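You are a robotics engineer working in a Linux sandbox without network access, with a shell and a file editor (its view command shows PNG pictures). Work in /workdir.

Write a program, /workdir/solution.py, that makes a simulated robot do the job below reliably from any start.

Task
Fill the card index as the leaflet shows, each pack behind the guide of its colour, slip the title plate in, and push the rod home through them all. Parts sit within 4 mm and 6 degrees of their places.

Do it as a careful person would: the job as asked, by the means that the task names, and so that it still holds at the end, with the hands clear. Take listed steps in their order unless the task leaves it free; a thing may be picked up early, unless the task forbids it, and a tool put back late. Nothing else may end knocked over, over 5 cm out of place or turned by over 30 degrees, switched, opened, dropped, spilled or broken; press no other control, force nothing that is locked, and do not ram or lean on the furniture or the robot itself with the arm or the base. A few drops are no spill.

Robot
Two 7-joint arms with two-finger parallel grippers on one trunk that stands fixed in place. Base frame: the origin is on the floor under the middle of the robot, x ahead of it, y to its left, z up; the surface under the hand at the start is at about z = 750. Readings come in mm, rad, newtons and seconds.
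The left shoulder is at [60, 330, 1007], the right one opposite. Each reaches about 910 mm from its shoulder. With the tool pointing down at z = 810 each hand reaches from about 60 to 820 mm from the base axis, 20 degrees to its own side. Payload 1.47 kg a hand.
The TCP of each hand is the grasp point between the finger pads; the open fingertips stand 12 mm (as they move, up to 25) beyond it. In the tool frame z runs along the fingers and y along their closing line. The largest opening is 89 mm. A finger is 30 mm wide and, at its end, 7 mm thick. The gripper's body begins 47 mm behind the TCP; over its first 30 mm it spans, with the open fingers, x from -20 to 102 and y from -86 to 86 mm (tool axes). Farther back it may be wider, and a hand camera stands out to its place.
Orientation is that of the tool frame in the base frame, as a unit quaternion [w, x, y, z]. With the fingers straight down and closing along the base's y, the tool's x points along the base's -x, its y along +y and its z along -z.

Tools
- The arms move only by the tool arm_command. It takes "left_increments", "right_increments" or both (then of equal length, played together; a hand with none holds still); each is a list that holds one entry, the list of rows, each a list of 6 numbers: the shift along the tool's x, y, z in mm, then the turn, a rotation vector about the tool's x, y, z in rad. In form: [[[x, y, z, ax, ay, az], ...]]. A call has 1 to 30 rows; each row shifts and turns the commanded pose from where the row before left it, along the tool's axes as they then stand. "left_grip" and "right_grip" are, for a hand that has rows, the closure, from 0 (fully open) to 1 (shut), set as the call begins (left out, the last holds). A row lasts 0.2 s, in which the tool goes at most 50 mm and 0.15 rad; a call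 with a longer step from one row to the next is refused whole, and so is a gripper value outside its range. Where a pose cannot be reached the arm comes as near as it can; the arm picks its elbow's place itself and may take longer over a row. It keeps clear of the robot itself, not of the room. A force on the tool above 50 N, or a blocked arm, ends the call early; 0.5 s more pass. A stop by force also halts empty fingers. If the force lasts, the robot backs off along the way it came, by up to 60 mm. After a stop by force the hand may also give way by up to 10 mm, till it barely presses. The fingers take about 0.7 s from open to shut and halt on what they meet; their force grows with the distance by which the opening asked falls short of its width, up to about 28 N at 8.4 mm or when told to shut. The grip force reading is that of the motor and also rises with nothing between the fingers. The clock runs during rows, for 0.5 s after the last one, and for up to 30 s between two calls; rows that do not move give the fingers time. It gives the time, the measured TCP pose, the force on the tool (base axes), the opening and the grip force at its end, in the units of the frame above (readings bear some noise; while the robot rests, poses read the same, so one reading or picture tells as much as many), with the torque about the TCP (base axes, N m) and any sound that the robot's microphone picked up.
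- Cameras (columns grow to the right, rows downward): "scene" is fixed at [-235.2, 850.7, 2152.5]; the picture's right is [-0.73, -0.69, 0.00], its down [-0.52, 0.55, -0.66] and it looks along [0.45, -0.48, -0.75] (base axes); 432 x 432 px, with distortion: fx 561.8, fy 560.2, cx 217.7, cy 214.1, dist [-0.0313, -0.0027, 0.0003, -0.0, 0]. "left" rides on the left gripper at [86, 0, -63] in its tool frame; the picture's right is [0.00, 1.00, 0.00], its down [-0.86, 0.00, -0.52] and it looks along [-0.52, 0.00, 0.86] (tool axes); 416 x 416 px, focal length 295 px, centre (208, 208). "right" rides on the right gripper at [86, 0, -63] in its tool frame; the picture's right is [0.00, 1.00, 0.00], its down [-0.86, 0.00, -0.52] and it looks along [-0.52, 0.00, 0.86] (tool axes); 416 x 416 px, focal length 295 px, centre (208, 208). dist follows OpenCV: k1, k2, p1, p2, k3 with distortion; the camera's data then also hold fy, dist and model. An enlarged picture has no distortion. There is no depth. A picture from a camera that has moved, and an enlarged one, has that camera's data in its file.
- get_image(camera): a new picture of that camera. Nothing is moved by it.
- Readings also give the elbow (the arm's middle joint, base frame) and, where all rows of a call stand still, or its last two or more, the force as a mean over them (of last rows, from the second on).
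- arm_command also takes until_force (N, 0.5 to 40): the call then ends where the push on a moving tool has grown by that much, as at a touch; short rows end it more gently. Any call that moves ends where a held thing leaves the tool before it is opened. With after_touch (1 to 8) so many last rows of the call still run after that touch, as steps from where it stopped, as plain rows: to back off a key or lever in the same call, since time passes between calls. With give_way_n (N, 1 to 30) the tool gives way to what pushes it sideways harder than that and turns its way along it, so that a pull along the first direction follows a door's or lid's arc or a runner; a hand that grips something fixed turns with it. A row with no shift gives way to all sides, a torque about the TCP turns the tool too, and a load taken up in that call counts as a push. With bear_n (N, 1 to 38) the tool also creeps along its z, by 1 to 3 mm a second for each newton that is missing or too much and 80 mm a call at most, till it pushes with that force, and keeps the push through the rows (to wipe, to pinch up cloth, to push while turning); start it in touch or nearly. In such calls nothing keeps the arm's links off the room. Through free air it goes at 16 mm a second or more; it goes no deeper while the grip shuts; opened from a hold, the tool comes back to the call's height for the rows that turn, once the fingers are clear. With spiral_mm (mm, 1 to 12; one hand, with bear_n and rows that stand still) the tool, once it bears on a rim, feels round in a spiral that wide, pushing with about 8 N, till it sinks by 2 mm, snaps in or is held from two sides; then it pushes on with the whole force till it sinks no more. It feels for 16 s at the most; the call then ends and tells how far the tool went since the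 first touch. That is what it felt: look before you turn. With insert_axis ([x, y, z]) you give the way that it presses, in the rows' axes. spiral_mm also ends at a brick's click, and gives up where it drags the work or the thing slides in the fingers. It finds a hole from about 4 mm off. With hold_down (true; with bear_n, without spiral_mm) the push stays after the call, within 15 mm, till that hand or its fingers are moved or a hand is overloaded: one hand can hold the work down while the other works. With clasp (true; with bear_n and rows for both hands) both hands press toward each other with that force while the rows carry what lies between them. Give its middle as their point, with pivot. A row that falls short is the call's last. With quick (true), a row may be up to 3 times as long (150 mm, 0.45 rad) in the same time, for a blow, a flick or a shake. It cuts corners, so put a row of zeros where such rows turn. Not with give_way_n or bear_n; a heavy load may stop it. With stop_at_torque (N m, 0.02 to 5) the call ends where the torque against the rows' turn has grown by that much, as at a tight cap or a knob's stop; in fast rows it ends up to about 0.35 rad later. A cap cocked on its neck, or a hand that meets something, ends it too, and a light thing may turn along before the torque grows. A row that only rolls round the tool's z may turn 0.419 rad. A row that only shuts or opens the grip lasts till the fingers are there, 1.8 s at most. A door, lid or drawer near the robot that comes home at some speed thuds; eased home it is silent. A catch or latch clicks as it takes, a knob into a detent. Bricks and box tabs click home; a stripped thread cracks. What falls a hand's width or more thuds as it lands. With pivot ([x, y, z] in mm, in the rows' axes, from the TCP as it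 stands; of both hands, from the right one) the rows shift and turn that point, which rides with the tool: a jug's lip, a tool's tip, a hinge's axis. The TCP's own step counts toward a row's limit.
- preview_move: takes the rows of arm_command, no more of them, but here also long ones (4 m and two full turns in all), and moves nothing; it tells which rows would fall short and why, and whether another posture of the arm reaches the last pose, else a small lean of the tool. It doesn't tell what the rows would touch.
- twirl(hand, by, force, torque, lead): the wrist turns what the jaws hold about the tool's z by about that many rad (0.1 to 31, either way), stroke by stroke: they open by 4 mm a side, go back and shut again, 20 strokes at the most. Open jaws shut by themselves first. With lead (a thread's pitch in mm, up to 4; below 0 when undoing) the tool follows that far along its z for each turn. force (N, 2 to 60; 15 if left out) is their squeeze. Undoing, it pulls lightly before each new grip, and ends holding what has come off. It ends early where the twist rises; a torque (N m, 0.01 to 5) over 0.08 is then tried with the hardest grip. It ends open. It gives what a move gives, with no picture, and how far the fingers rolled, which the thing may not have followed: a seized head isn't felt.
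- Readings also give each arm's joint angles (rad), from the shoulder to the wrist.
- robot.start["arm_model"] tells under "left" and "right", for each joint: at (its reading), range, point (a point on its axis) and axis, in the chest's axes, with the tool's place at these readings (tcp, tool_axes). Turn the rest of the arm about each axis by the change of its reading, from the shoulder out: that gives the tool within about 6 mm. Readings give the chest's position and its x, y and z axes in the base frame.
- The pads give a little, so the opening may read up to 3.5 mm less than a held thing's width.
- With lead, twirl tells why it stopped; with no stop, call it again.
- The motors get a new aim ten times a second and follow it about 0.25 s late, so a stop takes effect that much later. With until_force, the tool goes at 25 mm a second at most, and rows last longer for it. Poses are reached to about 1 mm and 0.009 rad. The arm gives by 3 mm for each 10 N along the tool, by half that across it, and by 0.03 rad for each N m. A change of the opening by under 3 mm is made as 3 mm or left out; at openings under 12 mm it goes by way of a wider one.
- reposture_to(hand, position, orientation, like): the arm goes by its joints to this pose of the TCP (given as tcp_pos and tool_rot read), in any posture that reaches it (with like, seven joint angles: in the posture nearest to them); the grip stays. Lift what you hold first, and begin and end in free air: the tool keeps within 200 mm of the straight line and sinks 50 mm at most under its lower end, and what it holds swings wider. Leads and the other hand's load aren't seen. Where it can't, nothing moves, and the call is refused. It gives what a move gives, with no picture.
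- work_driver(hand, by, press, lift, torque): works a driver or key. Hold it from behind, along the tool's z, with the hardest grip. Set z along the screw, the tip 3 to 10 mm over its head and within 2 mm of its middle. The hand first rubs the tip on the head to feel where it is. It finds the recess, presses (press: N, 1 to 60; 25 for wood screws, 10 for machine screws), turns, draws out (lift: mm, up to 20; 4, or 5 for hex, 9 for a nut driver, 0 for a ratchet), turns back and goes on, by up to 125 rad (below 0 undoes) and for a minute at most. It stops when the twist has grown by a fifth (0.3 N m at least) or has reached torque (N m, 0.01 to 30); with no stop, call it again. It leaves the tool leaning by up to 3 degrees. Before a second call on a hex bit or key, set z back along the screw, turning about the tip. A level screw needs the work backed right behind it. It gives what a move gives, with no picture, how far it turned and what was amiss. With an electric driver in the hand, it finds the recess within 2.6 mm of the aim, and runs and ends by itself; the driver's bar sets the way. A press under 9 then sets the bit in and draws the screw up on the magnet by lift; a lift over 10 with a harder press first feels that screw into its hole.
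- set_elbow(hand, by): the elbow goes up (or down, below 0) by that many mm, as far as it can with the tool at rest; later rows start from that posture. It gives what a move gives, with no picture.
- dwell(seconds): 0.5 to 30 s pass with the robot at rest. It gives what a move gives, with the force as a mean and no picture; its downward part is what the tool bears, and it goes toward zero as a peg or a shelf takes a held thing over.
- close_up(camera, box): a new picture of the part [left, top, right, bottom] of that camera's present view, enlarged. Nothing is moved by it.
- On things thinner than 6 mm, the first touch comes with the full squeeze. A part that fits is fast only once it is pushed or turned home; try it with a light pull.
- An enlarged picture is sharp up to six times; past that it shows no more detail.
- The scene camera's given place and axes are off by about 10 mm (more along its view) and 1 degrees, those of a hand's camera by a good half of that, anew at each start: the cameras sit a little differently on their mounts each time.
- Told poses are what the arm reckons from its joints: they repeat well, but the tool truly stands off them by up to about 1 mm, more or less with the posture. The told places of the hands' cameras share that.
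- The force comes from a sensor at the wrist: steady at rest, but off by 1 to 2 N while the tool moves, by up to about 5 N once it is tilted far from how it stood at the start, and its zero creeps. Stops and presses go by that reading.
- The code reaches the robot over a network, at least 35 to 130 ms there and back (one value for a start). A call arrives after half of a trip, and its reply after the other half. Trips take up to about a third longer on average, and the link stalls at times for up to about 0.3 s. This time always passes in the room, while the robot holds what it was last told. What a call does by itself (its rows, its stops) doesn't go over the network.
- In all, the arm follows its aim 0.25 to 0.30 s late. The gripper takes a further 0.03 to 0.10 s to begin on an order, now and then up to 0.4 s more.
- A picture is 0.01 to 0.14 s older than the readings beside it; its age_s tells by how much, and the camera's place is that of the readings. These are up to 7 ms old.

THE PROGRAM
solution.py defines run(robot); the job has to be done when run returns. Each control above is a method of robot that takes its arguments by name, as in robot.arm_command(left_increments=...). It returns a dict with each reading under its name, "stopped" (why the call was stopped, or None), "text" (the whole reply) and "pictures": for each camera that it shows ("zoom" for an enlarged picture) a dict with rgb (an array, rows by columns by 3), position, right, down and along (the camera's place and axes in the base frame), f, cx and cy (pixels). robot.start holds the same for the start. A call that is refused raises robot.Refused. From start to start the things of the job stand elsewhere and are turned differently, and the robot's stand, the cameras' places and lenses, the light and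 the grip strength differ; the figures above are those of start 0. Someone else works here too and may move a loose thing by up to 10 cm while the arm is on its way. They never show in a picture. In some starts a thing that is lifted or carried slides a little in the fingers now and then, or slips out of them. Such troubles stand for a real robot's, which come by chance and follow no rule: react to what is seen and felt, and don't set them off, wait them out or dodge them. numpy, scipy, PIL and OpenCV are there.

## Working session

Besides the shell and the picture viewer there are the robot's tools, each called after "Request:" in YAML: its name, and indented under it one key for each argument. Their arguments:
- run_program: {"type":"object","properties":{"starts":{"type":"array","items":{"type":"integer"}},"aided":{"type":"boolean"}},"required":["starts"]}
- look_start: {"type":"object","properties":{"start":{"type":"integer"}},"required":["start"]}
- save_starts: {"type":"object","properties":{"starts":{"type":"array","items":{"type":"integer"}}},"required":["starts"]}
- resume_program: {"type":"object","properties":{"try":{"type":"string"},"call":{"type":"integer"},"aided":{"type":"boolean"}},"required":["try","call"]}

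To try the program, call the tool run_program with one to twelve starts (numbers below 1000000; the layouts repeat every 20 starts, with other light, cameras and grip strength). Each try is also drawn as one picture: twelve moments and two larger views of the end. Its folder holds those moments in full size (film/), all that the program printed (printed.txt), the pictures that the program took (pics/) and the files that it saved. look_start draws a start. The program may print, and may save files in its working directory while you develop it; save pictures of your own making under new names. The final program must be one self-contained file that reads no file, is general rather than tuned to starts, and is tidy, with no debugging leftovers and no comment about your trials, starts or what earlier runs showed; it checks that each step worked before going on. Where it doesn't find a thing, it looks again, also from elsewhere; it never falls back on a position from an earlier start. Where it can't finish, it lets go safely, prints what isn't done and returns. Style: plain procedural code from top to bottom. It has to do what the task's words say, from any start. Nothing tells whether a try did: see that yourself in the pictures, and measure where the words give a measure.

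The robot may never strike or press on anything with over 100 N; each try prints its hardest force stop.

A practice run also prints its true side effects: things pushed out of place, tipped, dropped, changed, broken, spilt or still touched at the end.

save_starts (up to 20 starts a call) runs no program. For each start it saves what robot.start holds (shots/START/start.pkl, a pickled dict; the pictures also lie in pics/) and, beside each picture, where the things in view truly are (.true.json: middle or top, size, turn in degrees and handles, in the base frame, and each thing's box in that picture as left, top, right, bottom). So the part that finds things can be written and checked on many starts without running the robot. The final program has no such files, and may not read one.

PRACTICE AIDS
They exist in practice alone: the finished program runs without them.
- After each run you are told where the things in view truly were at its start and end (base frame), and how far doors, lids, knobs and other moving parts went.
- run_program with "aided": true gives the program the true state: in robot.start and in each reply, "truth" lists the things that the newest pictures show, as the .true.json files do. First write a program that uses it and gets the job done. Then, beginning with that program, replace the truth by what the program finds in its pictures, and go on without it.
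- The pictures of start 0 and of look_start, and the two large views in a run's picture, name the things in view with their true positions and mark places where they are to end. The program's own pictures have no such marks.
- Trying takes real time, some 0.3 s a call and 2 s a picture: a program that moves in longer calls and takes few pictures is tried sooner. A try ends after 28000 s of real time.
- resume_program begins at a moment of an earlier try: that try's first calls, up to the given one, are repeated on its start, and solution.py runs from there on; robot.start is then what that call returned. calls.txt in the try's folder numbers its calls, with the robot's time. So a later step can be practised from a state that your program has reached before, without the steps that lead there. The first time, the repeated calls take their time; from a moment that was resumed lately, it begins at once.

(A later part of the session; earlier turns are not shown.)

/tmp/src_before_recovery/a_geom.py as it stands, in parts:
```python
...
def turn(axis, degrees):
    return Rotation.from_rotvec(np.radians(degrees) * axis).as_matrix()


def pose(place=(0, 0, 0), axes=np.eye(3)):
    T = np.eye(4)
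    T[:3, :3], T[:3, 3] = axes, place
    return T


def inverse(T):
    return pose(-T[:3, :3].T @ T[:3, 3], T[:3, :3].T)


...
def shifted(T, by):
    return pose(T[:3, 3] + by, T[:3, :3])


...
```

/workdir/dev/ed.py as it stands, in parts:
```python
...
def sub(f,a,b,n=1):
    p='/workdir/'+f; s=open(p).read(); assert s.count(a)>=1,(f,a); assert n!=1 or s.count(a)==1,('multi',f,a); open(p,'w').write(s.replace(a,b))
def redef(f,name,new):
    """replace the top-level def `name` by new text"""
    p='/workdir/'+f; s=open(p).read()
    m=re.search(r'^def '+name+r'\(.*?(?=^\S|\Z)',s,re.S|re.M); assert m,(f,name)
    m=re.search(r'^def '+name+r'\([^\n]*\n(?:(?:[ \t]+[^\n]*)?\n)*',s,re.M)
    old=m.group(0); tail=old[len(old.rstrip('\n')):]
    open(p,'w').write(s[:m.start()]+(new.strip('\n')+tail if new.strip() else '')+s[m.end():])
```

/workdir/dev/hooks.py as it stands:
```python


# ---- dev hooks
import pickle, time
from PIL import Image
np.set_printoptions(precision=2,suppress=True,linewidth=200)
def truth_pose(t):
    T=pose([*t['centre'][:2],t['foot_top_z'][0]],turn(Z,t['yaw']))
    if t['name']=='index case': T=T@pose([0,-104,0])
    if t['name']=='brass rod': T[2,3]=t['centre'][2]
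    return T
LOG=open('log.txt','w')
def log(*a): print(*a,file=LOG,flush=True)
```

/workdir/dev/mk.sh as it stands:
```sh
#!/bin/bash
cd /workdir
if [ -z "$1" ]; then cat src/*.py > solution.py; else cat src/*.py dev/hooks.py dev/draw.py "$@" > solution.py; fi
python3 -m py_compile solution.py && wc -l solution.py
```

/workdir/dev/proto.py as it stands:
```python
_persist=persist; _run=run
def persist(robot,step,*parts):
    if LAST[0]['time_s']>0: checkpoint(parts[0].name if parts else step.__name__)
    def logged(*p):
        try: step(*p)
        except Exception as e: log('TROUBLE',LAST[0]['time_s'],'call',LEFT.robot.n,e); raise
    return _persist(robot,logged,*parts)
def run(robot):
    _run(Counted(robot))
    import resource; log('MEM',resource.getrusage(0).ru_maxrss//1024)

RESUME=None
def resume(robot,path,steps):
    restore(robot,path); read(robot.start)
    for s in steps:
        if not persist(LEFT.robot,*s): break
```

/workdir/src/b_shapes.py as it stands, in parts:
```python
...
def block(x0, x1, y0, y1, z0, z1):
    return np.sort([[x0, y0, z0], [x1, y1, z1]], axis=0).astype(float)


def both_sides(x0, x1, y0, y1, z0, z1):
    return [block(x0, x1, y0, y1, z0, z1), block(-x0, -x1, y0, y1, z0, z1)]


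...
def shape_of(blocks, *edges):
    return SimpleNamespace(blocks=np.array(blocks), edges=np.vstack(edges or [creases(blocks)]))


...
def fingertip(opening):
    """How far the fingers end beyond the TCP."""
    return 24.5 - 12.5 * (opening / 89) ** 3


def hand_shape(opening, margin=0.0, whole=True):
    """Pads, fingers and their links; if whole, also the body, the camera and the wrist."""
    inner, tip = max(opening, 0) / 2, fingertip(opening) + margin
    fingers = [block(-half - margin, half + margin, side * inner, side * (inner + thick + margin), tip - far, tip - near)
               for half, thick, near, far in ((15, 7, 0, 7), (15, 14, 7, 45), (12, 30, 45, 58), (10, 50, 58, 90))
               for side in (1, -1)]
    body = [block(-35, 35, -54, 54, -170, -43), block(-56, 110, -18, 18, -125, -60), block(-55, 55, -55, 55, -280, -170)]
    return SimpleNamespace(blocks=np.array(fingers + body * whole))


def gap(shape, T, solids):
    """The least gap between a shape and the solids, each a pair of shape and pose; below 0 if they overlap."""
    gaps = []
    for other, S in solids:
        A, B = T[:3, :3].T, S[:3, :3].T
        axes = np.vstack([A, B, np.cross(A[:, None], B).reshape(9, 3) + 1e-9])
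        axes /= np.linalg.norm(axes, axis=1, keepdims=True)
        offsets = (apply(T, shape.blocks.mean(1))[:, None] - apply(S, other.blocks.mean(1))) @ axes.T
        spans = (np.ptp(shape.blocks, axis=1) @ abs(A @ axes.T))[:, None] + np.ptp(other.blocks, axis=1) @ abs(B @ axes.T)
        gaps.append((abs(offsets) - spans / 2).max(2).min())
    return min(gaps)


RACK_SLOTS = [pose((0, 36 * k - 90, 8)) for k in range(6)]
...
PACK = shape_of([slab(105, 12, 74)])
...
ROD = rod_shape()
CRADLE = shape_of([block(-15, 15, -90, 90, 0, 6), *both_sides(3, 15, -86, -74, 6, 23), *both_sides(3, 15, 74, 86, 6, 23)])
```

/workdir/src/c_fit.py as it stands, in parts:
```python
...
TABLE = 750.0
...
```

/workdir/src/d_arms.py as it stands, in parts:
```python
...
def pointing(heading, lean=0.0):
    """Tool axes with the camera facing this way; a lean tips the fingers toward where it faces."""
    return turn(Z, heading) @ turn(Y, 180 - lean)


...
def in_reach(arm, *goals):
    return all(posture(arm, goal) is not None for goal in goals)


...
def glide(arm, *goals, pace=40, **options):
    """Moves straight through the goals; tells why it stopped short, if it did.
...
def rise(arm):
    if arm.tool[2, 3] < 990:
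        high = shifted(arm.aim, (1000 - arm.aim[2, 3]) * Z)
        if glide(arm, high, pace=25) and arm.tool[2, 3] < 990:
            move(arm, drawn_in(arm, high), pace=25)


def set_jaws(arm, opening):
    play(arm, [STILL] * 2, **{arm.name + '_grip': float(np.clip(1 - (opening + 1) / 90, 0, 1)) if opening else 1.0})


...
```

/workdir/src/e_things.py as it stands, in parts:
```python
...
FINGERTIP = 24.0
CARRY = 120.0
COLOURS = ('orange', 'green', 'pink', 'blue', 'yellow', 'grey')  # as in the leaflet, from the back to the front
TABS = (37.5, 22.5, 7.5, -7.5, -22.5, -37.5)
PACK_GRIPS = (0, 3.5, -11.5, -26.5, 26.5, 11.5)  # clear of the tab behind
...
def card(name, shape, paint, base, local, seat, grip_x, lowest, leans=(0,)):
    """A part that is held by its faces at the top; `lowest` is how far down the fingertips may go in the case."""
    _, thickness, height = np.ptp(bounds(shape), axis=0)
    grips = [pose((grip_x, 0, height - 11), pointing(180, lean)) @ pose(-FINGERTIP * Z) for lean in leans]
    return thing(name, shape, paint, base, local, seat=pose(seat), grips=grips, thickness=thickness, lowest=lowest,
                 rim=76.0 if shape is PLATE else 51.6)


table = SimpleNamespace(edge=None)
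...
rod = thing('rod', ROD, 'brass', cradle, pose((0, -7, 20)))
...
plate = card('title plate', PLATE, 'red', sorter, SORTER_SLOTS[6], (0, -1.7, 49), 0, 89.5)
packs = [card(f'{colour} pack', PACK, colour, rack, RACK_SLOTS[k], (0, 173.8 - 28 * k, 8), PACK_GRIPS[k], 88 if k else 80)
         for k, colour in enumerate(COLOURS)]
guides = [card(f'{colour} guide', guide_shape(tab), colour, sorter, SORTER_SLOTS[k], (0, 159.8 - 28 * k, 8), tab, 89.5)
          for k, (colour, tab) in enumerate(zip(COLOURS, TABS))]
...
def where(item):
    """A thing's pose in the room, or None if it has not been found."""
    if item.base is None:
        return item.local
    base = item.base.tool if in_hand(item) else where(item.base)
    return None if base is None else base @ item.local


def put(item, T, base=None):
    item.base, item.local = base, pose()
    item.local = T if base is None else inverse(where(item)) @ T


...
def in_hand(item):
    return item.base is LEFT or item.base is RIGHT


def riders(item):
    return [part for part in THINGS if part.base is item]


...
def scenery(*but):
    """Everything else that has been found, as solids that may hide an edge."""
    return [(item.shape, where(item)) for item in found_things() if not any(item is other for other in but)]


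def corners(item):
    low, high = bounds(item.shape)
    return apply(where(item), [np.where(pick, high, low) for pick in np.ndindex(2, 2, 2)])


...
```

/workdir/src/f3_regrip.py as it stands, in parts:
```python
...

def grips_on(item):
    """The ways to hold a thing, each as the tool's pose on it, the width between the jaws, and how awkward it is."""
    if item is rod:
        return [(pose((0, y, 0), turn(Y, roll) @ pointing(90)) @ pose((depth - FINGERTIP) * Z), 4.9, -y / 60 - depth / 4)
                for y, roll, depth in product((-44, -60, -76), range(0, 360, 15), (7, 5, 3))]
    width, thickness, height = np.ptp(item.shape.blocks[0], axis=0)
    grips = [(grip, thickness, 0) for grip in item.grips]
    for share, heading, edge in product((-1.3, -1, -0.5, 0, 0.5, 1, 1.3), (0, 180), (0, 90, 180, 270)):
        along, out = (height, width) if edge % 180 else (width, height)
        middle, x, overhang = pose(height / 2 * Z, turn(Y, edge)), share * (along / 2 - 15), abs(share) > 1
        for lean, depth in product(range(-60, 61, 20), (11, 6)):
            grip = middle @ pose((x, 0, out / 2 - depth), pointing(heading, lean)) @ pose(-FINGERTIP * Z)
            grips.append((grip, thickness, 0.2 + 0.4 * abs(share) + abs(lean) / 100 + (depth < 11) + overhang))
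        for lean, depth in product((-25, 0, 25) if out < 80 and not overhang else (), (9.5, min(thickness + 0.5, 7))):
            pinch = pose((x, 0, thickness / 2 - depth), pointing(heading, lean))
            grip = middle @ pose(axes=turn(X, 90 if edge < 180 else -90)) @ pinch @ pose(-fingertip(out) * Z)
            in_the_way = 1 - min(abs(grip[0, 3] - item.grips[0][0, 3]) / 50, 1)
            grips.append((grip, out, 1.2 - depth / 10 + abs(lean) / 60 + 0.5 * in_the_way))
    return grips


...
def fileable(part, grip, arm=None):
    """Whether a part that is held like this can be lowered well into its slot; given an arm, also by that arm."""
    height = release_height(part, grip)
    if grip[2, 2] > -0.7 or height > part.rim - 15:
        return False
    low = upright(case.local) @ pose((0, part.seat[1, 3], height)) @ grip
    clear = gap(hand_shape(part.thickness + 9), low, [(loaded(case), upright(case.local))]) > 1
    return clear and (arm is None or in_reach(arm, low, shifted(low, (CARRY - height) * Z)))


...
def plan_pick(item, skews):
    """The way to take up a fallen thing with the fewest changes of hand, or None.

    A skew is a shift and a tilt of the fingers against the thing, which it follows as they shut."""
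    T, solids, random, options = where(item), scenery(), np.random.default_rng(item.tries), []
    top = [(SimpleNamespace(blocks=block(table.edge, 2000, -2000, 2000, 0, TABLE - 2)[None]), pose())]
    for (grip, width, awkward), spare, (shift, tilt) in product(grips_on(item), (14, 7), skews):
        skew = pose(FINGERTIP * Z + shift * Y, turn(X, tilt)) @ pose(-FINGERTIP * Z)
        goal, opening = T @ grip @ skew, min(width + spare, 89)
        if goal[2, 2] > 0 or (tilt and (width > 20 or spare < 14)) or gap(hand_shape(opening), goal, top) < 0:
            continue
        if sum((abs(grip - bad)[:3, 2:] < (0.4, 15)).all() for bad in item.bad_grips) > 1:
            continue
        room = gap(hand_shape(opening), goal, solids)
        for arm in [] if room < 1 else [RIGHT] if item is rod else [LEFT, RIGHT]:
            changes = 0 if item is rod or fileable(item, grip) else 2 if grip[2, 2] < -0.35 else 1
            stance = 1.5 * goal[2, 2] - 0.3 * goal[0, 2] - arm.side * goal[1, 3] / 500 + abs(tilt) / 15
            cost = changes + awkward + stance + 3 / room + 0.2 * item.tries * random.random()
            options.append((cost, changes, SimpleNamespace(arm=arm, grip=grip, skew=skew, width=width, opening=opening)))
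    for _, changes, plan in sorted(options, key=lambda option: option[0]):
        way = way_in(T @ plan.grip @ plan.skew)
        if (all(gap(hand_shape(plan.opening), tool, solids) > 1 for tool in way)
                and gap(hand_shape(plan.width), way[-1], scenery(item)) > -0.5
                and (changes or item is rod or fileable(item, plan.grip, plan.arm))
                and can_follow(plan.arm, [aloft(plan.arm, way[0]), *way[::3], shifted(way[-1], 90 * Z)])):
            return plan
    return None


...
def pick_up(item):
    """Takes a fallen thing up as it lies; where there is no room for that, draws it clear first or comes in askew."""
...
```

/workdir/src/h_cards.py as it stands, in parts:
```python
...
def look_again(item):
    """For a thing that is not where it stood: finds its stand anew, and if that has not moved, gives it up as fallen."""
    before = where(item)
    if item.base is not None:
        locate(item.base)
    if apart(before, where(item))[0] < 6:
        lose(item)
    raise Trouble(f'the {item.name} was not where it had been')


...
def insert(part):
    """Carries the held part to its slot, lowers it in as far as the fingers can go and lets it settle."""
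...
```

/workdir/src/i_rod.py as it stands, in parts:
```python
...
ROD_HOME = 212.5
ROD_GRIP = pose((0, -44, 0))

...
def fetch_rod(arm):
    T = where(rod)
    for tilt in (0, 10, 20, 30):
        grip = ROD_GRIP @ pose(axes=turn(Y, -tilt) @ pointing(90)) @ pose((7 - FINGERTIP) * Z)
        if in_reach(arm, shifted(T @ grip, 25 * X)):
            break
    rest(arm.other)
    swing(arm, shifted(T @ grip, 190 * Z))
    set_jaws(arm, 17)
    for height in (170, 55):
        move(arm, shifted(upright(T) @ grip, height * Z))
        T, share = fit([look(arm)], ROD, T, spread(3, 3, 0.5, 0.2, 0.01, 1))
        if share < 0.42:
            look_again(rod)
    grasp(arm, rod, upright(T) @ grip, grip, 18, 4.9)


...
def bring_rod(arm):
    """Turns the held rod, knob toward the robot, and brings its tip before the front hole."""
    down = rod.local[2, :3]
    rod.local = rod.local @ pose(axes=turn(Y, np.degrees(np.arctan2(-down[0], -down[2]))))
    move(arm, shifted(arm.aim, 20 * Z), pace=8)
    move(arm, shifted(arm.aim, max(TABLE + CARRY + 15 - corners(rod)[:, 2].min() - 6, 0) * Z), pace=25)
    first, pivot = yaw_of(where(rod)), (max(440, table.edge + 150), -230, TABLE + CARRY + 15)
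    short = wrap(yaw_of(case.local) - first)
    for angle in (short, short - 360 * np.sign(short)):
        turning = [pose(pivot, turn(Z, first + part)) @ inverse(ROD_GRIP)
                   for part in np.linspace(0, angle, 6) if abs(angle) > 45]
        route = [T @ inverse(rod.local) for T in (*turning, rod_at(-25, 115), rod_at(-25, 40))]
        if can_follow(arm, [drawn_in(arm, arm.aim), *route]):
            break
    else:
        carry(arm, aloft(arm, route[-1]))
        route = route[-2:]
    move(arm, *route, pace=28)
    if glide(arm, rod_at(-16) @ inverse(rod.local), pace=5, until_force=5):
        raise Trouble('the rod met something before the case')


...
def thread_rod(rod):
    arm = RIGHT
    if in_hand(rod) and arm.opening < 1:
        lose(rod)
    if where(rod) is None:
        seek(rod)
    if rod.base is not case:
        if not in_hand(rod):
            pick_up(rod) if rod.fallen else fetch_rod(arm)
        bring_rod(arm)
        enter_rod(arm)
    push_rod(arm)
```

```bash
cd /workdir && python3 - <<'E'
import sys; sys.path.insert(0,'dev')
from ed import *
redef('src/b_shapes.py','hand_shape','''
def hand_shape(opening, margin=0.0, whole=True):
    """Pads, fingers and their links; if whole, also the body, the camera and the wrist."""
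    inner, tip = max(opening, 0) / 2, fingertip(opening) + margin
    fingers = [block(-half - margin, half + margin, side * inner, side * (inner + thick + margin), tip - a, tip - b)
               for half, thick, a, b in ((15, 7, 0, 7), (15, 14, 7, 45), (12, 30, 45, 58), (10, 50, 58, 90))
               for side in (1, -1)]
    body = [block(-35, 35, -54, 54, -170, -43), block(-56, 110, -18, 18, -125, -60),
            block(-55, 55, -55, 55, -280, -170)]
    return SimpleNamespace(blocks=np.array(fingers + body if whole else fingers))
''')
sub('src/b_shapes.py','''        spans = (np.ptp(shape.blocks, axis=1) @ abs(A @ axes.T))[:, None] + np.ptp(other.blocks, axis=1) @ abs(B @ axes.T)
        gaps.append((abs(offsets) - spans / 2).max(2).min())
''','''        own, others = np.ptp(shape.blocks, axis=1) @ abs(A @ axes.T), np.ptp(other.blocks, axis=1) @ abs(B @ axes.T)
        gaps.append((abs(offsets) - (own[:, None] + others) / 2).max(2).min())
''')
sub('src/b_shapes.py','''CRADLE = shape_of([block(-15, 15, -90, 90, 0, 6), *both_sides(3, 15, -86, -74, 6, 23), *both_sides(3, 15, 74, 86, 6, 23)])''',
'''CRADLE = shape_of([block(-15, 15, -90, 90, 0, 6),
                   *both_sides(3, 15, -86, -74, 6, 23), *both_sides(3, 15, 74, 86, 6, 23)])''')
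sub('src/e_things.py','''packs = [card(f'{colour} pack', PACK, colour, rack, RACK_SLOTS[k], (0, 173.8 - 28 * k, 8), PACK_GRIPS[k], 88 if k else 80)
         for k, colour in enumerate(COLOURS)]
''','''packs = [card(f'{colour} pack', PACK, colour, rack, RACK_SLOTS[k], (0, 173.8 - 28 * k, 8), grip_x, 88 if k else 80)
         for k, (colour, grip_x) in enumerate(zip(COLOURS, PACK_GRIPS))]
''')
redef('src/e_things.py','let_go','''
def way_down(item):
    """The shift that sets a held thing down on a free part of the table, or else straight down."""
    arm, others = item.base, scenery(item)
    foot = np.r_[corners(item).mean(0)[:2], corners(item)[:, 2].min()]
    ways = [(table.edge + x, y, TABLE) - foot for x, y in product(range(90, 300, 40), range(-400, 401, 50))]
    ways.sort(key=lambda way: np.linalg.norm(way) / 20 - min(gap(item.shape, shifted(where(item), way), others), 70))
    return next((way for way in ways if in_reach(arm, shifted(arm.aim, way + CARRY * Z))), (TABLE - foot[2]) * Z)


def let_go(arm):
    """Sets down what the hand holds, and opens it."""
    for item in riders(arm):
        if arm.opening > 1:
            way, start = way_down(item), arm.aim
            glide(arm, shifted(start, max(way[2] + CARRY, 0) * Z), shifted(start, way + CARRY * Z), pace=20)
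            glide(arm, shifted(start, way), pace=5, until_force=8)
        set_jaws(arm, min(arm.opening + 15, 89))
        put(item, where(item))
    rise(arm)
''')
sub('src/f3_regrip.py','''        return [(pose((0, y, 0), turn(Y, roll) @ pointing(90)) @ pose((depth - FINGERTIP) * Z), 4.9, -y / 60 - depth / 4)
                for y, roll, depth in product((-44, -60, -76), range(0, 360, 15), (7, 5, 3))]
''','''        return [(rod_grip(y, roll, depth), ROD_WIDTH, -y / 60 - depth / 4)
                for y, roll, depth in product((-44, -60, -76), range(0, 360, 15), (7, 5, 3))]
''')
sub('src/f3_regrip.py','''def grips_on(item):''','''def rod_grip(y, roll, depth):
    """The tool's pose on the rod, with the fingertips this far past its axis."""
    return pose((0, y, 0), turn(Y, roll) @ pointing(90)) @ pose((depth - FINGERTIP) * Z)


def grips_on(item):''')
sub('src/e_things.py',"CARRY = 120.0\n","CARRY = 120.0\nROD_WIDTH = 4.9\n")
sub('src/i_rod.py',"grip = ROD_GRIP @ pose(axes=turn(Y, -tilt) @ pointing(90)) @ pose((7 - FINGERTIP) * Z)","grip = rod_grip(ROD_GRIP, -tilt, 7)")
sub('src/i_rod.py',"grip, 18, 4.9)","grip, 18, ROD_WIDTH)")
sub('src/i_rod.py',"ROD_GRIP = pose((0, -44, 0))","ROD_GRIP = -44.0")
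sub('src/i_rod.py',"turn(Z, first + part)) @ inverse(ROD_GRIP)","turn(Z, first + part)) @ pose(-ROD_GRIP * Y)")
sub('src/i_rod.py','''        if not in_hand(rod):
            pick_up(rod) if rod.fallen else fetch_rod(arm)
''','''        if rod.base is cradle:
            fetch_rod(arm)
        elif not in_hand(rod):
            pick_up(rod)
''')
sub('src/f3_regrip.py','''            options.append((cost, changes, SimpleNamespace(arm=arm, grip=grip, skew=skew, width=width, opening=opening)))
''','''            plan = SimpleNamespace(arm=arm, grip=grip, skew=skew, width=width, opening=opening)
            options.append((cost, changes, plan))
''')
sub('src/h_cards.py','"""For a thing that is not where it stood: finds its stand anew, and if that has not moved, gives it up as fallen."""','"""For a thing that is not where it stood: finds its stand anew, and if that has not moved, takes it as fallen."""')
E
dev/mk.sh; awk 'length>120{print FILENAME": "FNR": "length}' src/*.py; grep -n "ROD_GRIP" dev/*.py | cut -c1-60
```

```text
1716 solution.py
dev/t17.py:31:    T=where(rod); t=next((t for t in (0,10,20,
dev/t17.py:32:    g=ROD_GRIP@pose(axes=turn(Y,-t)@pointing(9
```

```bash
cd /workdir && dev/mk.sh dev/trace.py dev/proto.py dev/rec.py && cat > dev/judge.py <<'E'
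import sys,glob,json,os
for r in sorted(glob.glob(f'/workdir/runs/{sys.argv[1]}_*')): print(os.path.basename(r),[f for f in os.listdir(r) if not f.endswith(('.jpg','.pkl'))]); break
E
python3 dev/judge.py 039; du -sh runs; df -h /workdir | tail -1
```

```text
1849 solution.py
039_start218 ['log.txt', 'film', 'calls.txt', 'solution.py', 'printed.txt', 'pics', 'views.pks', 'film.png']
7.1G	runs
/dev/vda        252G  8.7G   73G  11% /
```

Request:
run_program:
  starts: [300,301,302,303,304,305,306,307]

```text
start 300: the program ran to its end; ended at 1751 s after 1184 calls; force stops 0; side effects: none; picture: runs/040_start300/film.png
truly, at the start (base frame, mm): index case middle [610.0, 67.0, 794.0], turned 104.0 degrees; index pack middle [492.0, 299.0, 795.0], turned -2.0 degrees; tab guide middle [558.0, -321.0, 805.0], turned 17.0 degrees; index pack middle [487.0, 191.0, 795.0], turned -2.0 degrees; tab guide middle [529.0, -230.0, 805.0], turned 17.0 degrees; index pack middle [494.0, 371.0, 795.0], turned -2.0 degrees; tab guide middle [568.0, -352.0, 805.0], turned 17.0 degrees; index pack middle [489.0, 227.0, 795.0], turned -2.0 degrees; tab guide middle [520.0, -199.0, 805.0], turned 17.0 degrees; index pack middle [493.0, 335.0, 795.0], turned -2.0 degrees; tab guide middle [549.0, -291.0, 805.0], turned 17.0 degrees; index pack middle [490.0, 263.0, 795.0], turned -2.0 degrees; tab guide middle [539.0, -260.0, 805.0], turned 17.0 degrees; back stop middle [662.0, 247.0, 785.0], turned -39.0 degrees; title plate middle [510.0, -169.0, 778.0], turned 17.0 degrees; brass rod middle [752.0, -264.0, 770.0], turned -21.0 degrees
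truly, at the end (base frame, mm): index case middle [572.0, -3.0, 794.0], turned -86.0 degrees; index pack middle [502.0, -8.0, 795.0], turned -86.0 degrees; tab guide middle [488.0, -8.0, 805.0], turned -86.0 degrees; index pack middle [530.0, -6.0, 795.0], turned -86.0 degrees; tab guide middle [516.0, -8.0, 805.0], turned -86.0 degrees; index pack middle [558.0, -3.0, 795.0], turned -86.0 degrees; tab guide middle [544.0, -4.0, 805.0], turned -85.0 degrees; index pack middle [586.0, -1.0, 795.0], turned -86.0 degrees; tab guide middle [572.0, -3.0, 805.0], turned -86.0 degrees; index pack middle [614.0, 1.0, 795.0], turned -86.0 degrees; tab guide middle [600.0, 0.0, 805.0], turned -86.0 degrees; index pack middle [642.0, 3.0, 795.0], turned -86.0 degrees; tab guide middle [628.0, 1.0, 805.0], turned -86.0 degrees; back stop middle [662.0, 4.0, 793.0], turned -86.0 degrees; title plate middle [467.0, -10.0, 819.0], turned -86.0 degrees; brass rod middle [564.0, -3.0, 769.0], turned -86.0 degrees
Trouble: the left hand did not get there (stopped in row 5 (left hand): the held thing left the tool; the commanded pose is now the measured one)
Trouble: the pink guide does not go into its slot
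Trouble: the pink guide does not go into its slot
Trouble: the pink guide does not go into its slot
Trouble: the pink guide does not go into its slot
Trouble: the pink guide does not go into its slot
Trouble: the pink guide does not go into its slot
Trouble: the pink guide does not go into its slot
The card index is filled.

start 301: the program ran to its end; ended at 997 s after 637 calls; force stops 0; side effects: none; picture: runs/040_start301/film.png
truly, at the start (base frame, mm): index case middle [645.0, -36.0, 794.0], turned -167.0 degrees; index pack middle [560.0, 269.0, 795.0], turned 2.0 degrees; tab guide middle [474.0, -383.0, 805.0], turned -10.0 degrees; index pack middle [563.0, 161.0, 795.0], turned 2.0 degrees; tab guide middle [491.0, -288.0, 805.0], turned -10.0 degrees; index pack middle [558.0, 341.0, 795.0], turned 2.0 degrees; tab guide middle [469.0, -415.0, 805.0], turned -10.0 degrees; index pack middle [562.0, 197.0, 795.0], turned 2.0 degrees; tab guide middle [497.0, -257.0, 805.0], turned -10.0 degrees; index pack middle [559.0, 305.0, 795.0], turned 2.0 degrees; tab guide middle [480.0, -352.0, 805.0], turned -10.0 degrees; index pack middle [561.0, 233.0, 795.0], turned 2.0 degrees; tab guide middle [485.0, -320.0, 805.0], turned -10.0 degrees; back stop middle [698.0, 215.0, 785.0], turned -30.0 degrees; title plate middle [502.0, -225.0, 778.0], turned -10.0 degrees; brass rod middle [705.0, -320.0, 770.0], turned 18.0 degrees
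truly, at the end (base frame, mm): index case middle [575.0, -1.0, 794.0], turned -90.0 degrees; index pack middle [506.0, -1.0, 795.0], turned -90.0 degrees; tab guide middle [492.0, 0.0, 805.0], turned -90.0 degrees; index pack middle [534.0, -1.0, 795.0], turned -90.0 degrees; tab guide middle [520.0, 0.0, 805.0], turned -90.0 degrees; index pack middle [562.0, 0.0, 795.0], turned -90.0 degrees; tab guide middle [548.0, -1.0, 805.0], turned -91.0 degrees; index pack middle [590.0, 0.0, 795.0], turned -90.0 degrees; tab guide middle [576.0, -1.0, 805.0], turned -90.0 degrees; index pack middle [618.0, -1.0, 795.0], turned -90.0 degrees; tab guide middle [604.0, 0.0, 805.0], turned -90.0 degrees; index pack middle [646.0, 0.0, 795.0], turned -90.0 degrees; tab guide middle [632.0, -1.0, 805.0], turned -90.0 degrees; back stop middle [665.0, -1.0, 793.0], turned -90.0 degrees; title plate middle [470.0, 0.0, 819.0], turned -91.0 degrees; brass rod middle [568.0, -1.0, 769.0], turned -90.0 degrees
The card index is filled.

start 302: the program ran to its end; ended at 1000 s after 642 calls; force stops 0; side effects: none; picture: runs/040_start302/film.png
truly, at the start (base frame, mm): index case middle [568.0, 66.0, 794.0], turned 117.0 degrees; index pack middle [473.0, 331.0, 795.0], turned -26.0 degrees; tab guide middle [477.0, -264.0, 805.0], turned 10.0 degrees; index pack middle [425.0, 234.0, 795.0], turned -26.0 degrees; tab guide middle [461.0, -169.0, 805.0], turned 10.0 degrees; index pack middle [505.0, 395.0, 795.0], turned -26.0 degrees; tab guide middle [482.0, -295.0, 805.0], turned 10.0 degrees; index pack middle [441.0, 266.0, 795.0], turned -26.0 degrees; tab guide middle [456.0, -138.0, 805.0], turned 10.0 degrees; index pack middle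 [489.0, 363.0, 795.0], turned -26.0 degrees; tab guide middle [472.0, -232.0, 805.0], turned 10.0 degrees; index pack middle [457.0, 298.0, 795.0], turned -26.0 degrees; tab guide middle [466.0, -201.0, 805.0], turned 10.0 degrees; back stop middle [663.0, 343.0, 785.0], turned -29.0 degrees; title plate middle [450.0, -106.0, 778.0], turned 10.0 degrees; brass rod middle [750.0, -167.0, 770.0], turned 3.0 degrees
truly, at the end (base frame, mm): index case middle [525.0, 32.0, 794.0], turned -90.0 degrees; index pack middle [456.0, 32.0, 795.0], turned -89.0 degrees; tab guide middle [442.0, 31.0, 805.0], turned -90.0 degrees; index pack middle [484.0, 31.0, 795.0], turned -89.0 degrees; tab guide middle [469.0, 32.0, 805.0], turned -90.0 degrees; index pack middle [511.0, 32.0, 795.0], turned -90.0 degrees; tab guide middle [498.0, 31.0, 805.0], turned -90.0 degrees; index pack middle [540.0, 33.0, 795.0], turned -90.0 degrees; tab guide middle [525.0, 32.0, 805.0], turned -90.0 degrees; index pack middle [568.0, 32.0, 795.0], turned -90.0 degrees; tab guide middle [554.0, 33.0, 805.0], turned -90.0 degrees; index pack middle [596.0, 33.0, 795.0], turned -90.0 degrees; tab guide middle [582.0, 32.0, 805.0], turned -90.0 degrees; back stop middle [615.0, 32.0, 793.0], turned -89.0 degrees; title plate middle [420.0, 31.0, 819.0], turned -90.0 degrees; brass rod middle [517.0, 32.0, 769.0], turned -90.0 degrees
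The card index is filled.

start 303: the program ran to its end; ended at 1049 s after 684 calls; force stops 0; side effects: none; picture: runs/040_start303/film.png
truly, at the start (base frame, mm): index case middle [472.0, -2.0, 794.0], turned 77.0 degrees; index pack middle [439.0, 234.0, 795.0], turned -7.0 degrees; tab guide middle [410.0, -312.0, 805.0], turned -3.0 degrees; index pack middle [427.0, 127.0, 795.0], turned -7.0 degrees; tab guide middle [415.0, -216.0, 805.0], turned -3.0 degrees; index pack middle [448.0, 306.0, 795.0], turned -7.0 degrees; tab guide middle [408.0, -344.0, 805.0], turned -3.0 degrees; index pack middle [431.0, 163.0, 795.0], turned -7.0 degrees; tab guide middle [417.0, -184.0, 805.0], turned -3.0 degrees; index pack middle [443.0, 270.0, 795.0], turned -7.0 degrees; tab guide middle [412.0, -280.0, 805.0], turned -3.0 degrees; index pack middle [435.0, 198.0, 795.0], turned -7.0 degrees; tab guide middle [413.0, -248.0, 805.0], turned -3.0 degrees; back stop middle [571.0, 203.0, 785.0], turned 30.0 degrees; title plate middle [419.0, -152.0, 778.0], turned -3.0 degrees; brass rod middle [637.0, -342.0, 770.0], turned -12.0 degrees
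truly, at the end (base frame, mm): index case middle [483.0, -8.0, 794.0], turned -88.0 degrees; index pack middle [414.0, -10.0, 795.0], turned -88.0 degrees; tab guide middle [400.0, -12.0, 805.0], turned -88.0 degrees; index pack middle [442.0, -10.0, 795.0], turned -88.0 degrees; tab guide middle [428.0, -10.0, 805.0], turned -88.0 degrees; index pack middle [469.0, -8.0, 795.0], turned -88.0 degrees; tab guide middle [456.0, -9.0, 805.0], turned -88.0 degrees; index pack middle [498.0, -7.0, 795.0], turned -88.0 degrees; tab guide middle [484.0, -7.0, 805.0], turned -88.0 degrees; index pack middle [526.0, -7.0, 795.0], turned -88.0 degrees; tab guide middle [512.0, -7.0, 805.0], turned -88.0 degrees; index pack middle [554.0, -6.0, 795.0], turned -88.0 degrees; tab guide middle [540.0, -7.0, 805.0], turned -88.0 degrees; back stop middle [573.0, -6.0, 793.0], turned -88.0 degrees; title plate middle [378.0, -12.0, 819.0], turned -89.0 degrees; brass rod middle [475.0, -9.0, 769.0], turned -88.0 degrees
The card index is filled.

start 304: the program ran to its end; ended at 1147 s after 756 calls; force stops 0; side effects: none; picture: runs/040_start304/film.png
truly, at the start (base frame, mm): index case middle [422.0, 20.0, 794.0], turned 102.0 degrees; index pack middle [417.0, 267.0, 795.0], turned 5.0 degrees; tab guide middle [469.0, -416.0, 805.0], turned 18.0 degrees; index pack middle [427.0, 159.0, 795.0], turned 5.0 degrees; tab guide middle [440.0, -325.0, 805.0], turned 18.0 degrees; index pack middle [411.0, 338.0, 795.0], turned 5.0 degrees; tab guide middle [479.0, -447.0, 805.0], turned 18.0 degrees; index pack middle [424.0, 195.0, 795.0], turned 5.0 degrees; tab guide middle [430.0, -295.0, 805.0], turned 18.0 degrees; index pack middle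 [414.0, 302.0, 795.0], turned 5.0 degrees; tab guide middle [459.0, -386.0, 805.0], turned 18.0 degrees; index pack middle [420.0, 231.0, 795.0], turned 5.0 degrees; tab guide middle [449.0, -356.0, 805.0], turned 18.0 degrees; back stop middle [598.0, 172.0, 785.0], turned 21.0 degrees; title plate middle [420.0, -264.0, 778.0], turned 18.0 degrees; brass rod middle [597.0, -377.0, 770.0], turned -14.0 degrees
truly, at the end (base frame, mm): index case middle [484.0, -3.0, 794.0], turned -89.0 degrees; index pack middle [415.0, -5.0, 795.0], turned -89.0 degrees; tab guide middle [400.0, -5.0, 805.0], turned -89.0 degrees; index pack middle [443.0, -4.0, 795.0], turned -89.0 degrees; tab guide middle [428.0, -5.0, 805.0], turned -89.0 degrees; index pack middle [470.0, -4.0, 795.0], turned -89.0 degrees; tab guide middle [456.0, -5.0, 805.0], turned -89.0 degrees; index pack middle [499.0, -2.0, 795.0], turned -89.0 degrees; tab guide middle [484.0, -3.0, 805.0], turned -89.0 degrees; index pack middle [527.0, -2.0, 795.0], turned -89.0 degrees; tab guide middle [513.0, -2.0, 805.0], turned -89.0 degrees; index pack middle [554.0, -1.0, 795.0], turned -89.0 degrees; tab guide middle [541.0, -1.0, 805.0], turned -89.0 degrees; back stop middle [574.0, 0.0, 793.0], turned -89.0 degrees; title plate middle [378.0, -5.0, 819.0], turned -89.0 degrees; brass rod middle [476.0, -3.0, 769.0], turned -89.0 degrees
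The card index is filled.

start 305: the program ran to its end; ended at 1045 s after 664 calls; force stops 0; side effects: none; picture: runs/040_start305/film.png
truly, at the start (base frame, mm): index case middle [567.0, 61.0, 794.0], turned 162.0 degrees; index pack middle [387.0, 215.0, 795.0], turned 5.0 degrees; tab guide middle [493.0, -320.0, 805.0], turned -10.0 degrees; index pack middle [396.0, 107.0, 795.0], turned 5.0 degrees; tab guide middle [509.0, -225.0, 805.0], turned -10.0 degrees; index pack middle [381.0, 287.0, 795.0], turned 5.0 degrees; tab guide middle [488.0, -351.0, 805.0], turned -10.0 degrees; index pack middle [393.0, 143.0, 795.0], turned 5.0 degrees; tab guide middle [515.0, -194.0, 805.0], turned -10.0 degrees; index pack middle [384.0, 251.0, 795.0], turned 5.0 degrees; tab guide middle [499.0, -288.0, 805.0], turned -10.0 degrees; index pack middle [390.0, 179.0, 795.0], turned 5.0 degrees; tab guide middle [504.0, -257.0, 805.0], turned -10.0 degrees; back stop middle [646.0, 252.0, 785.0], turned -29.0 degrees; title plate middle [520.0, -162.0, 778.0], turned -10.0 degrees; brass rod middle [644.0, -399.0, 770.0], turned 5.0 degrees
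truly, at the end (base frame, mm): index case middle [484.0, -27.0, 794.0], turned -89.0 degrees; index pack middle [414.0, -29.0, 795.0], turned -89.0 degrees; tab guide middle [400.0, -28.0, 805.0], turned -90.0 degrees; index pack middle [442.0, -28.0, 795.0], turned -89.0 degrees; tab guide middle [428.0, -28.0, 805.0], turned -89.0 degrees; index pack middle [471.0, -27.0, 795.0], turned -89.0 degrees; tab guide middle [457.0, -28.0, 805.0], turned -89.0 degrees; index pack middle [499.0, -28.0, 795.0], turned -89.0 degrees; tab guide middle [484.0, -27.0, 805.0], turned -89.0 degrees; index pack middle [527.0, -27.0, 795.0], turned -89.0 degrees; tab guide middle [513.0, -27.0, 805.0], turned -89.0 degrees; index pack middle [554.0, -26.0, 795.0], turned -89.0 degrees; tab guide middle [541.0, -26.0, 805.0], turned -89.0 degrees; back stop middle [574.0, -26.0, 793.0], turned -89.0 degrees; title plate middle [379.0, -28.0, 819.0], turned -89.0 degrees; brass rod middle [476.0, -28.0, 769.0], turned -89.0 degrees
The card index is filled.

start 306: the program ran to its end; ended at 1265 s after 757 calls; force stops 0; side effects: none; picture: runs/040_start306/film.png
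truly, at the start (base frame, mm): index case middle [441.0, -33.0, 794.0], turned 124.0 degrees; index pack middle [329.0, 288.0, 795.0], turned 8.0 degrees; tab guide middle [366.0, -359.0, 805.0], turned -19.0 degrees; index pack middle [344.0, 181.0, 795.0], turned 8.0 degrees; tab guide middle [397.0, -268.0, 805.0], turned -19.0 degrees; index pack middle [318.0, 359.0, 795.0], turned 8.0 degrees; tab guide middle [355.0, -389.0, 805.0], turned -19.0 degrees; index pack middle [339.0, 217.0, 795.0], turned 8.0 degrees; tab guide middle [407.0, -238.0, 805.0], turned -19.0 degrees; index pack middle [324.0, 324.0, 795.0], turned 8.0 degrees; tab guide middle [376.0, -329.0, 805.0], turned -19.0 degrees; index pack middle [334.0, 252.0, 795.0], turned 8.0 degrees; tab guide middle [386.0, -299.0, 805.0], turned -19.0 degrees; back stop middle [520.0, 372.0, 785.0], turned -23.0 degrees; title plate middle [417.0, -208.0, 778.0], turned -19.0 degrees; brass rod middle [570.0, -279.0, 770.0], turned -16.0 degrees
truly, at the end (base frame, mm): index case middle [483.0, -1.0, 794.0], turned -90.0 degrees; index pack middle [414.0, -1.0, 795.0], turned -90.0 degrees; tab guide middle [400.0, 0.0, 805.0], turned -90.0 degrees; index pack middle [442.0, -1.0, 795.0], turned -90.0 degrees; tab guide middle [428.0, -2.0, 805.0], turned -90.0 degrees; index pack middle [470.0, -1.0, 795.0], turned -90.0 degrees; tab guide middle [456.0, -1.0, 805.0], turned -91.0 degrees; index pack middle [498.0, -1.0, 795.0], turned -90.0 degrees; tab guide middle [484.0, -1.0, 805.0], turned -90.0 degrees; index pack middle [526.0, -1.0, 795.0], turned -90.0 degrees; tab guide middle [511.0, -2.0, 805.0], turned -90.0 degrees; tab guide middle [540.0, -1.0, 805.0], turned -90.0 degrees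; title plate middle [417.0, -208.0, 778.0], turned -19.0 degrees; brass rod middle [570.0, -279.0, 770.0], turned -16.0 degrees; guide sorter middle [386.0, -299.0, 763.0], turned -19.0 degrees; pack sorter middle [331.0, 270.0, 763.0], turned 8.0 degrees
Trouble: the right hand did not get there (stopped in row 5 (right hand): the held thing left the tool; the commanded pose is now the measured one)
Trouble: the grey guide is not seen in its slot
Trouble: the right hand did not get there (out of reach)
Trouble: the fingers missed the grey guide
Trouble: the left hand did not get there (out of reach)
Trouble: the left hand did not get there (out of reach)
Trouble: the right hand did not get there (out of reach)
Trouble: the left hand did not get there (out of reach)
Trouble: the right hand did not get there (out of reach)
Trouble: the left hand did not get there (out of reach)
Trouble: the left hand did not get there (out of reach)
Trouble: the left hand did not get there (out of reach)
Trouble: the right hand did not get there (out of reach)
Trouble: the right hand did not get there (out of reach)
Trouble: the right hand did not get there (out of reach)
Trouble: the right hand did not get there (out of reach)
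Trouble: the right hand did not get there (out of reach)
Not done: grey guide, title plate, rod

start 307: the program ran to its end; ended at 993 s after 638 calls; force stops 0; side effects: none; picture: runs/040_start307/film.png
truly, at the start (base frame, mm): index case middle [625.0, 120.0, 794.0], turned 107.0 degrees; index pack middle [534.0, 484.0, 795.0], turned 1.0 degrees; tab guide middle [554.0, -201.0, 805.0], turned 10.0 degrees; index pack middle [535.0, 376.0, 795.0], turned 1.0 degrees; tab guide middle [538.0, -107.0, 805.0], turned 10.0 degrees; index pack middle [533.0, 556.0, 795.0], turned 1.0 degrees; tab guide middle [560.0, -233.0, 805.0], turned 10.0 degrees; index pack middle [535.0, 412.0, 795.0], turned 1.0 degrees; tab guide middle [532.0, -75.0, 805.0], turned 10.0 degrees; index pack middle [534.0, 520.0, 795.0], turned 1.0 degrees; tab guide middle [549.0, -170.0, 805.0], turned 10.0 degrees; index pack middle [535.0, 448.0, 795.0], turned 1.0 degrees; tab guide middle [543.0, -138.0, 805.0], turned 10.0 degrees; back stop middle [805.0, 373.0, 785.0], turned 39.0 degrees; title plate middle [527.0, -43.0, 778.0], turned 10.0 degrees; brass rod middle [719.0, -125.0, 770.0], turned 8.0 degrees
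truly, at the end (base frame, mm): index case middle [543.0, 94.0, 794.0], turned -90.0 degrees; index pack middle [474.0, 94.0, 795.0], turned -90.0 degrees; tab guide middle [460.0, 94.0, 805.0], turned -90.0 degrees; index pack middle [502.0, 93.0, 795.0], turned -90.0 degrees; tab guide middle [487.0, 94.0, 805.0], turned -90.0 degrees; index pack middle [530.0, 94.0, 795.0], turned -90.0 degrees; tab guide middle [515.0, 93.0, 805.0], turned -90.0 degrees; index pack middle [558.0, 94.0, 795.0], turned -90.0 degrees; tab guide middle [543.0, 94.0, 805.0], turned -90.0 degrees; index pack middle [586.0, 94.0, 795.0], turned -90.0 degrees; tab guide middle [572.0, 94.0, 805.0], turned -90.0 degrees; index pack middle [613.0, 93.0, 795.0], turned -90.0 degrees; tab guide middle [600.0, 94.0, 805.0], turned -90.0 degrees; back stop middle [633.0, 94.0, 793.0], turned -90.0 degrees; title plate middle [438.0, 94.0, 819.0], turned -90.0 degrees; brass rod middle [536.0, 93.0, 769.0], turned -90.0 degrees
The card index is filled.
```

```bash
cd /workdir; r=runs/040_start306; awk '/^== grey guide/{p=1} p' $r/log.txt | sed 's/  */ /g; s/\(\.[0-9]\)[0-9]/\1/g' | grep -v "paint" | awk '/fit .* grey guide (llll|rrrr|lll|rrr)/{next} {print}' | cut -c1-200 | head -70
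```

```text
== grey guide call 576 t 934.9
 jaws 942.6 left 89 88.4 0.1 F [ 0.1 -0.2 -1.4]
 jaws 944.4 right 16.4 16.8 0.1 F [ 0.2 -0.3 0.5]
 fit 149 grey guide r 0.6 d [ 1.1 0.2 0.0 0.3 0. -0.0] at [ 366.2 -359.4 758.3 0.3 0.0 -18.9]
 fit 150 grey guide r 0.6 d [ 0.0 -0.6 0.0 -0.2 -0.0 0.0] at [ 366.0 -360.1 758.3 0.0 -0.0 -18.8]
 settle right 2.9 [ 0.5 -0.0 -0.3] 0.2 F [ 0.2 -0.3 0.4] w 16.8 j3 0.03
 glide 954.2 right {'pace': 3, 'until_force': 4} miss [ 0.8 0.0 -0.1 0.2 -0.0 0.1] F [ 0.6 -0.3 0.2] w 16.8 False
 jaws 955.5 right 0 2.4 24.9 F [ 0.6 -0.5 0.4]
 fit 151 case r 0.6 d [ 1.1 0.6 0.3 0.0 -0.0 0.1] at [381.0 -1.8 750.8 0.0 -0.0 -90.3]
 fit 152 case l 0.8 d [-0.2 -1.1 -1.1 -0.1 -0.0 0. ] at [379.9 -1.5 749.7 -0.0 -0.0 -90.3]
 fit 153 grey guide rl 0.6 d [-0.7 -0.1 0.4 0.2 0.1 0.2] at [400.1 -0.1 870.2 0.4 0.2 -90.1 ]
 glide 969.9 right {'pace': 5, 'until_force': 5} miss [ 0.2 0.4 -0.2 -0.3 0.2 0.3] F [ 0.6 -0.2 0.2] w 2.4 False
 fit 154 case r 0.6 d [-0.2 -1.0 0.1 0.1 -0.0 -0.0] at [380.0 -1.5 750.9 0.1 -0.0 -90.4]
 fit 155 case l 0.8 d [-0.0 -0.3 -1.0 -0.2 0.0 0.1 ] at [379.7 -1.5 749.9 -0.1 -0.0 -90.3]
 fit 156 grey guide rl 0.7 d [-0.0 -0.0 -0.7 -0.0 -0.2 0.0] at [399.6 -1.5 816.1 -0.3 2.8 -90.6]
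 settle right 3.1 [ 0.1 0.3 -0.0] 0.2 F [ 0.7 -0.2 0. ] w 2.4 j3 0.92
 glide 979.9 right {'pace': 2, 'until_force': 5} miss [ 0.1 0.4 -0.2 -0.0 -0.0 -0.2] F [ 0.8 -0.2 0. ] w 2.4 False
 glide 982.3 right {'pace': 4, 'until_force': 7} miss [ 0.0 0.6 0.1 -0.2 -0.0 -0.2] F [ 0.5 -0.4 0.3] w 2.4 False
 jaws 983.6 right 11.4 12.0 0.0 F [ 0.4 -0.6 0.6]
 fit 157 case l 0.8 d [-0.0 -0.3 -0.9 -0.2 0. 0.0] at [379.6 -1.5 750.0 -0.1 -0.0 -90.3]
 fit 158 grey guide l 0.3 d [ 0.1 -0.0 -13.6 0.0 -0.2 0.0] at [399.8 -1.8 745.4 0.1 -0.3 -90.4]
TROUBLE 988.0 call 612 the grey guide is not seen in its slot
 jaws 989.4 left 89 88.4 0.1 F [ 0.6 -0.1 -1. ]
 jaws 991.1 right 89 88.8 0.1 F [ 0.6 -0.3 0.2]
 fit 171 case rrrrrrrr 0.6 d [-0.4 0.5 -0.7 0.0 -0.0 0.1] at [380.5 -1.1 750.2 0.0 -0.0 -90.3]
 fit 172 rack rrrrrrrr 0.5 d [-1.2 -1.2 0.1 -0.0 0.0 -0.2] at [332.2 270.6 750.1 -0.0 0.0 8.1 ]
 fit 173 sorter rrrrrrrr 0.6 d [ 0.6 -0.3 -1.1 0.0 -0.0 0.3] at [ 386.2 -299.3 749.1 0.0 -0.0 -18.5]
REC seek grey guide [228.5 -34.6 748.4 61.5 0.5 -90.0] in case [ 34.3 -151.8 -1.7 61.4 0.5 0.2] cpu 6
REC plan 1 cpu 2 ('right', 'w2.4 at [ 0. 0. 66.] dir [ 0.3 0. -0.9] cam [-0.9 0. -0.3]', 16.4, array([1., 0.]))
 jaws 1046.0 right 16.4 17.6 0.0 F [ 0.8 -0.3 -0.1]
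 glide 1048.9 right {'pace': 20} miss [-21.4 156.5 -9.3 -0.0 -0.0 -0.1] F [ 0.2 -0.3 0. ] w 17.6 True
 SHORT right [173.6 -30. 956.4 117.2 9.0 72.2] goal [113.1 -11.5 811.3 117.2 8.8 72.2] other [ 449.9 328.6 1100. 180. -9.9 0. ] ["right hand out of reach, approached as far as the arm can: row 7 (row 
TROUBLE 1048.9 call 649 the right hand did not get there (out of reach)
REC plan 1 cpu 2 ('left', 'w2.4 at [-0. 0. 66.] dir [-0.3 0. -0.9] cam [ 0.9 -0. -0.3]', 16.4, array([1., 0.]))
 jaws 1061.2 left 16.4 17.2 0.1 F [ 1.3 -0.1 -0.6]
 fit 175 grey guide l 0.6 d [-0.0 2.6 0.0 2.1 0. 0.4] at [229.7 -34.6 750.8 63.6 0.1 -89.8]
 settle left 1.7 [-0.1 0.1 -0. ] 0.1 F [ 1.3 0.1 -0.5] w 17.2 j3 0.28
 glide 1070.7 left {'pace': 3, 'until_force': 4} miss [-0.2 -0.0 0.6 -0.1 -0.0 0.0] F [ 1.3 0.1 -0.5] w 17.2 False
 jaws 1071.9 left 0 0.0 21.1 F [ 1.3 0.2 -0.2]
 jaws 1073.2 left 17.2 18.0 0.1 F [ 1.2 0.2 -0.2]
TROUBLE 1074.6 call 661 the fingers missed the grey guide
 jaws 1079.2 left 89 88.8 0.1 F [ 1.4 0.1 -0.6]
 jaws 1080.9 right 89 88.8 0.0 F [0.3 0. 0.1]
 fit 188 case rrrrrrrr 0.6 d [-0.1 -0.2 0.0 0.0 -0.0 -0. ] at [380.3 -1.0 750.2 0.0 -0.0 -90.3]
 fit 189 rack rrrrrrrr 0.5 d [-0.0 0.4 0.1 0.0 0.0 -0.0] at [332.1 271.1 750.2 0.0 0.0 8.0]
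 fit 190 sorter rrrrrrrr 0.7 d [-0.8 -0.4 0.0 0.0 0.0 -0.5] at [ 385.2 -299.5 749.2 0.0 0.0 -19.1 ]
REC seek grey guide [228.5 -31.3 748.9 77.3 0.9 -90.0] in case [ 31.1 -151.5 -1.3 77.3 0.9 0.2] cpu 7
REC plan 1 cpu 2 ('left', 'w2.4 at [19. 0. 66.] dir [ 0. 0. -1.] cam [-1. 0. -0.]', 16.4, array([1., 0.]))
 jaws 1135.9 left 16.4 17.6 0.0 F [ 0.7 -0.3 -0.4]
 glide 1137.3 left {'pace': 20} miss [ 57.1 235.1 57.8 -0.0 -0.0 0.2 ] F [ 0.7 -0.4 -0.1] w 17.6 True
 SHORT left [204.5 3. 996. 102.6 -1.1 89.8] goal [ 96.3 -50.5 778.3 102.6 -0.9 89.9] other [ 450. -331.9 1100.3 -179.8 -9.9 0.1] ["left hand out of reach, approached as far as the arm can: row 4 (row 
TROUBLE 1137.3 call 699 the left hand did not get there (out of reach)
REC plan 1 cpu 2 ('left', 'w2.4 at [19. 0. 66.] dir [ 0. 0. -1.] cam [-1. 0. -0.]', 16.4, array([1., 0.]))
 jaws 1142.3 left 16.4 17.6 0.1 F [ 0.7 -0.4 -0.4]
 glide 1143.8 left {'pace': 20} miss [ 56.7 234.6 58.4 0.0 -0.1 0.1] F [ 0.7 -0.3 -0.3] w 17.6 True
 SHORT left [204.9 2.6 995.4 102.6 -1.0 89.8] goal [ 96.3 -50.5 778.3 102.6 -0.9 89.9] other [ 450.3 -331.8 1100.3 -179.8 -9.9 0.1] ["left hand out of reach, approached as far as the arm can: row 4 (r
TROUBLE 1143.8 call 703 the left hand did not get there (out of reach)
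REC plan 1 cpu 2 ('right', 'w2.4 at [ 0. -0. 66.] dir [ 0.3 -0. -0.9] cam [ 0.9 -0. 0.3]', 16.4, array([1., 0.]))
 jaws 1154.2 right 16.4 16.8 0.0 F [0.3 0.3 0.1]
 glide 1155.8 right {'pace': 20} miss [ 8.1 -227.7 59.9 -0.1 -0.0 -0.0] F [ 0.4 -0.4 -0.4] w 16.8 True
 SHORT right [ 202.7 -39.9 988.1 -102.4 -3.4 -109.5 ] goal [ 100.4 -8.1 778.1 -102.2 -3.4 -109.5] other [ 449.8 328.4 1099.9 -179.9 -9.8 -0.3] ["right hand out of reach, approached as far as the arm c
TROUBLE 1155.8 call 707 the right hand did not get there (out of reach)
REC plan 1 cpu 2 ('left', 'w2.4 at [-0. 0. 66.] dir [-0.3 0. -0.9] cam [ 0.9 -0. -0.3]', 16.4, array([1., 0.]))
 jaws 1166.7 left 16.4 17.6 0.1 F [ 1.6 -0.1 -0.2]
 glide 1172.1 left {'pace': 20} miss [ -0.5 -17.5 -3.1 -0.1 -0.0 -0.0] F [ 1.1 -0.2 0.2] w 17.6 True
 SHORT left [ 101.2 -56.2 795.1 -101.7 5.1 -70.4] goal [ 100.4 -55.3 777.3 -101.6 5.2 -70.4] other [ 449.8 -331.6 1100.1 179.9 -9.9 0.1] ["left hand out of reach, approached as far as the arm can: row
TROUBLE 1172.1 call 712 the left hand did not get there (out of reach)
REC plan 1 cpu 2 ('right', 'w2.4 at [19. -0. 66.] dir [ 0.3 -0. -0.9] cam [ 0.9 -0. 0.3]', 16.4, array([1., 0.]))
 jaws 1183.5 right 16.4 16.8 0.1 F [-0.1 -0.1 0. ]
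 glide 1185.2 right {'pace': 20} miss [ 1.7 -224.8 55.5 0.0 0.1 -0.0] F [ 0.5 -0.3 -0.3] w 16.8 True
```

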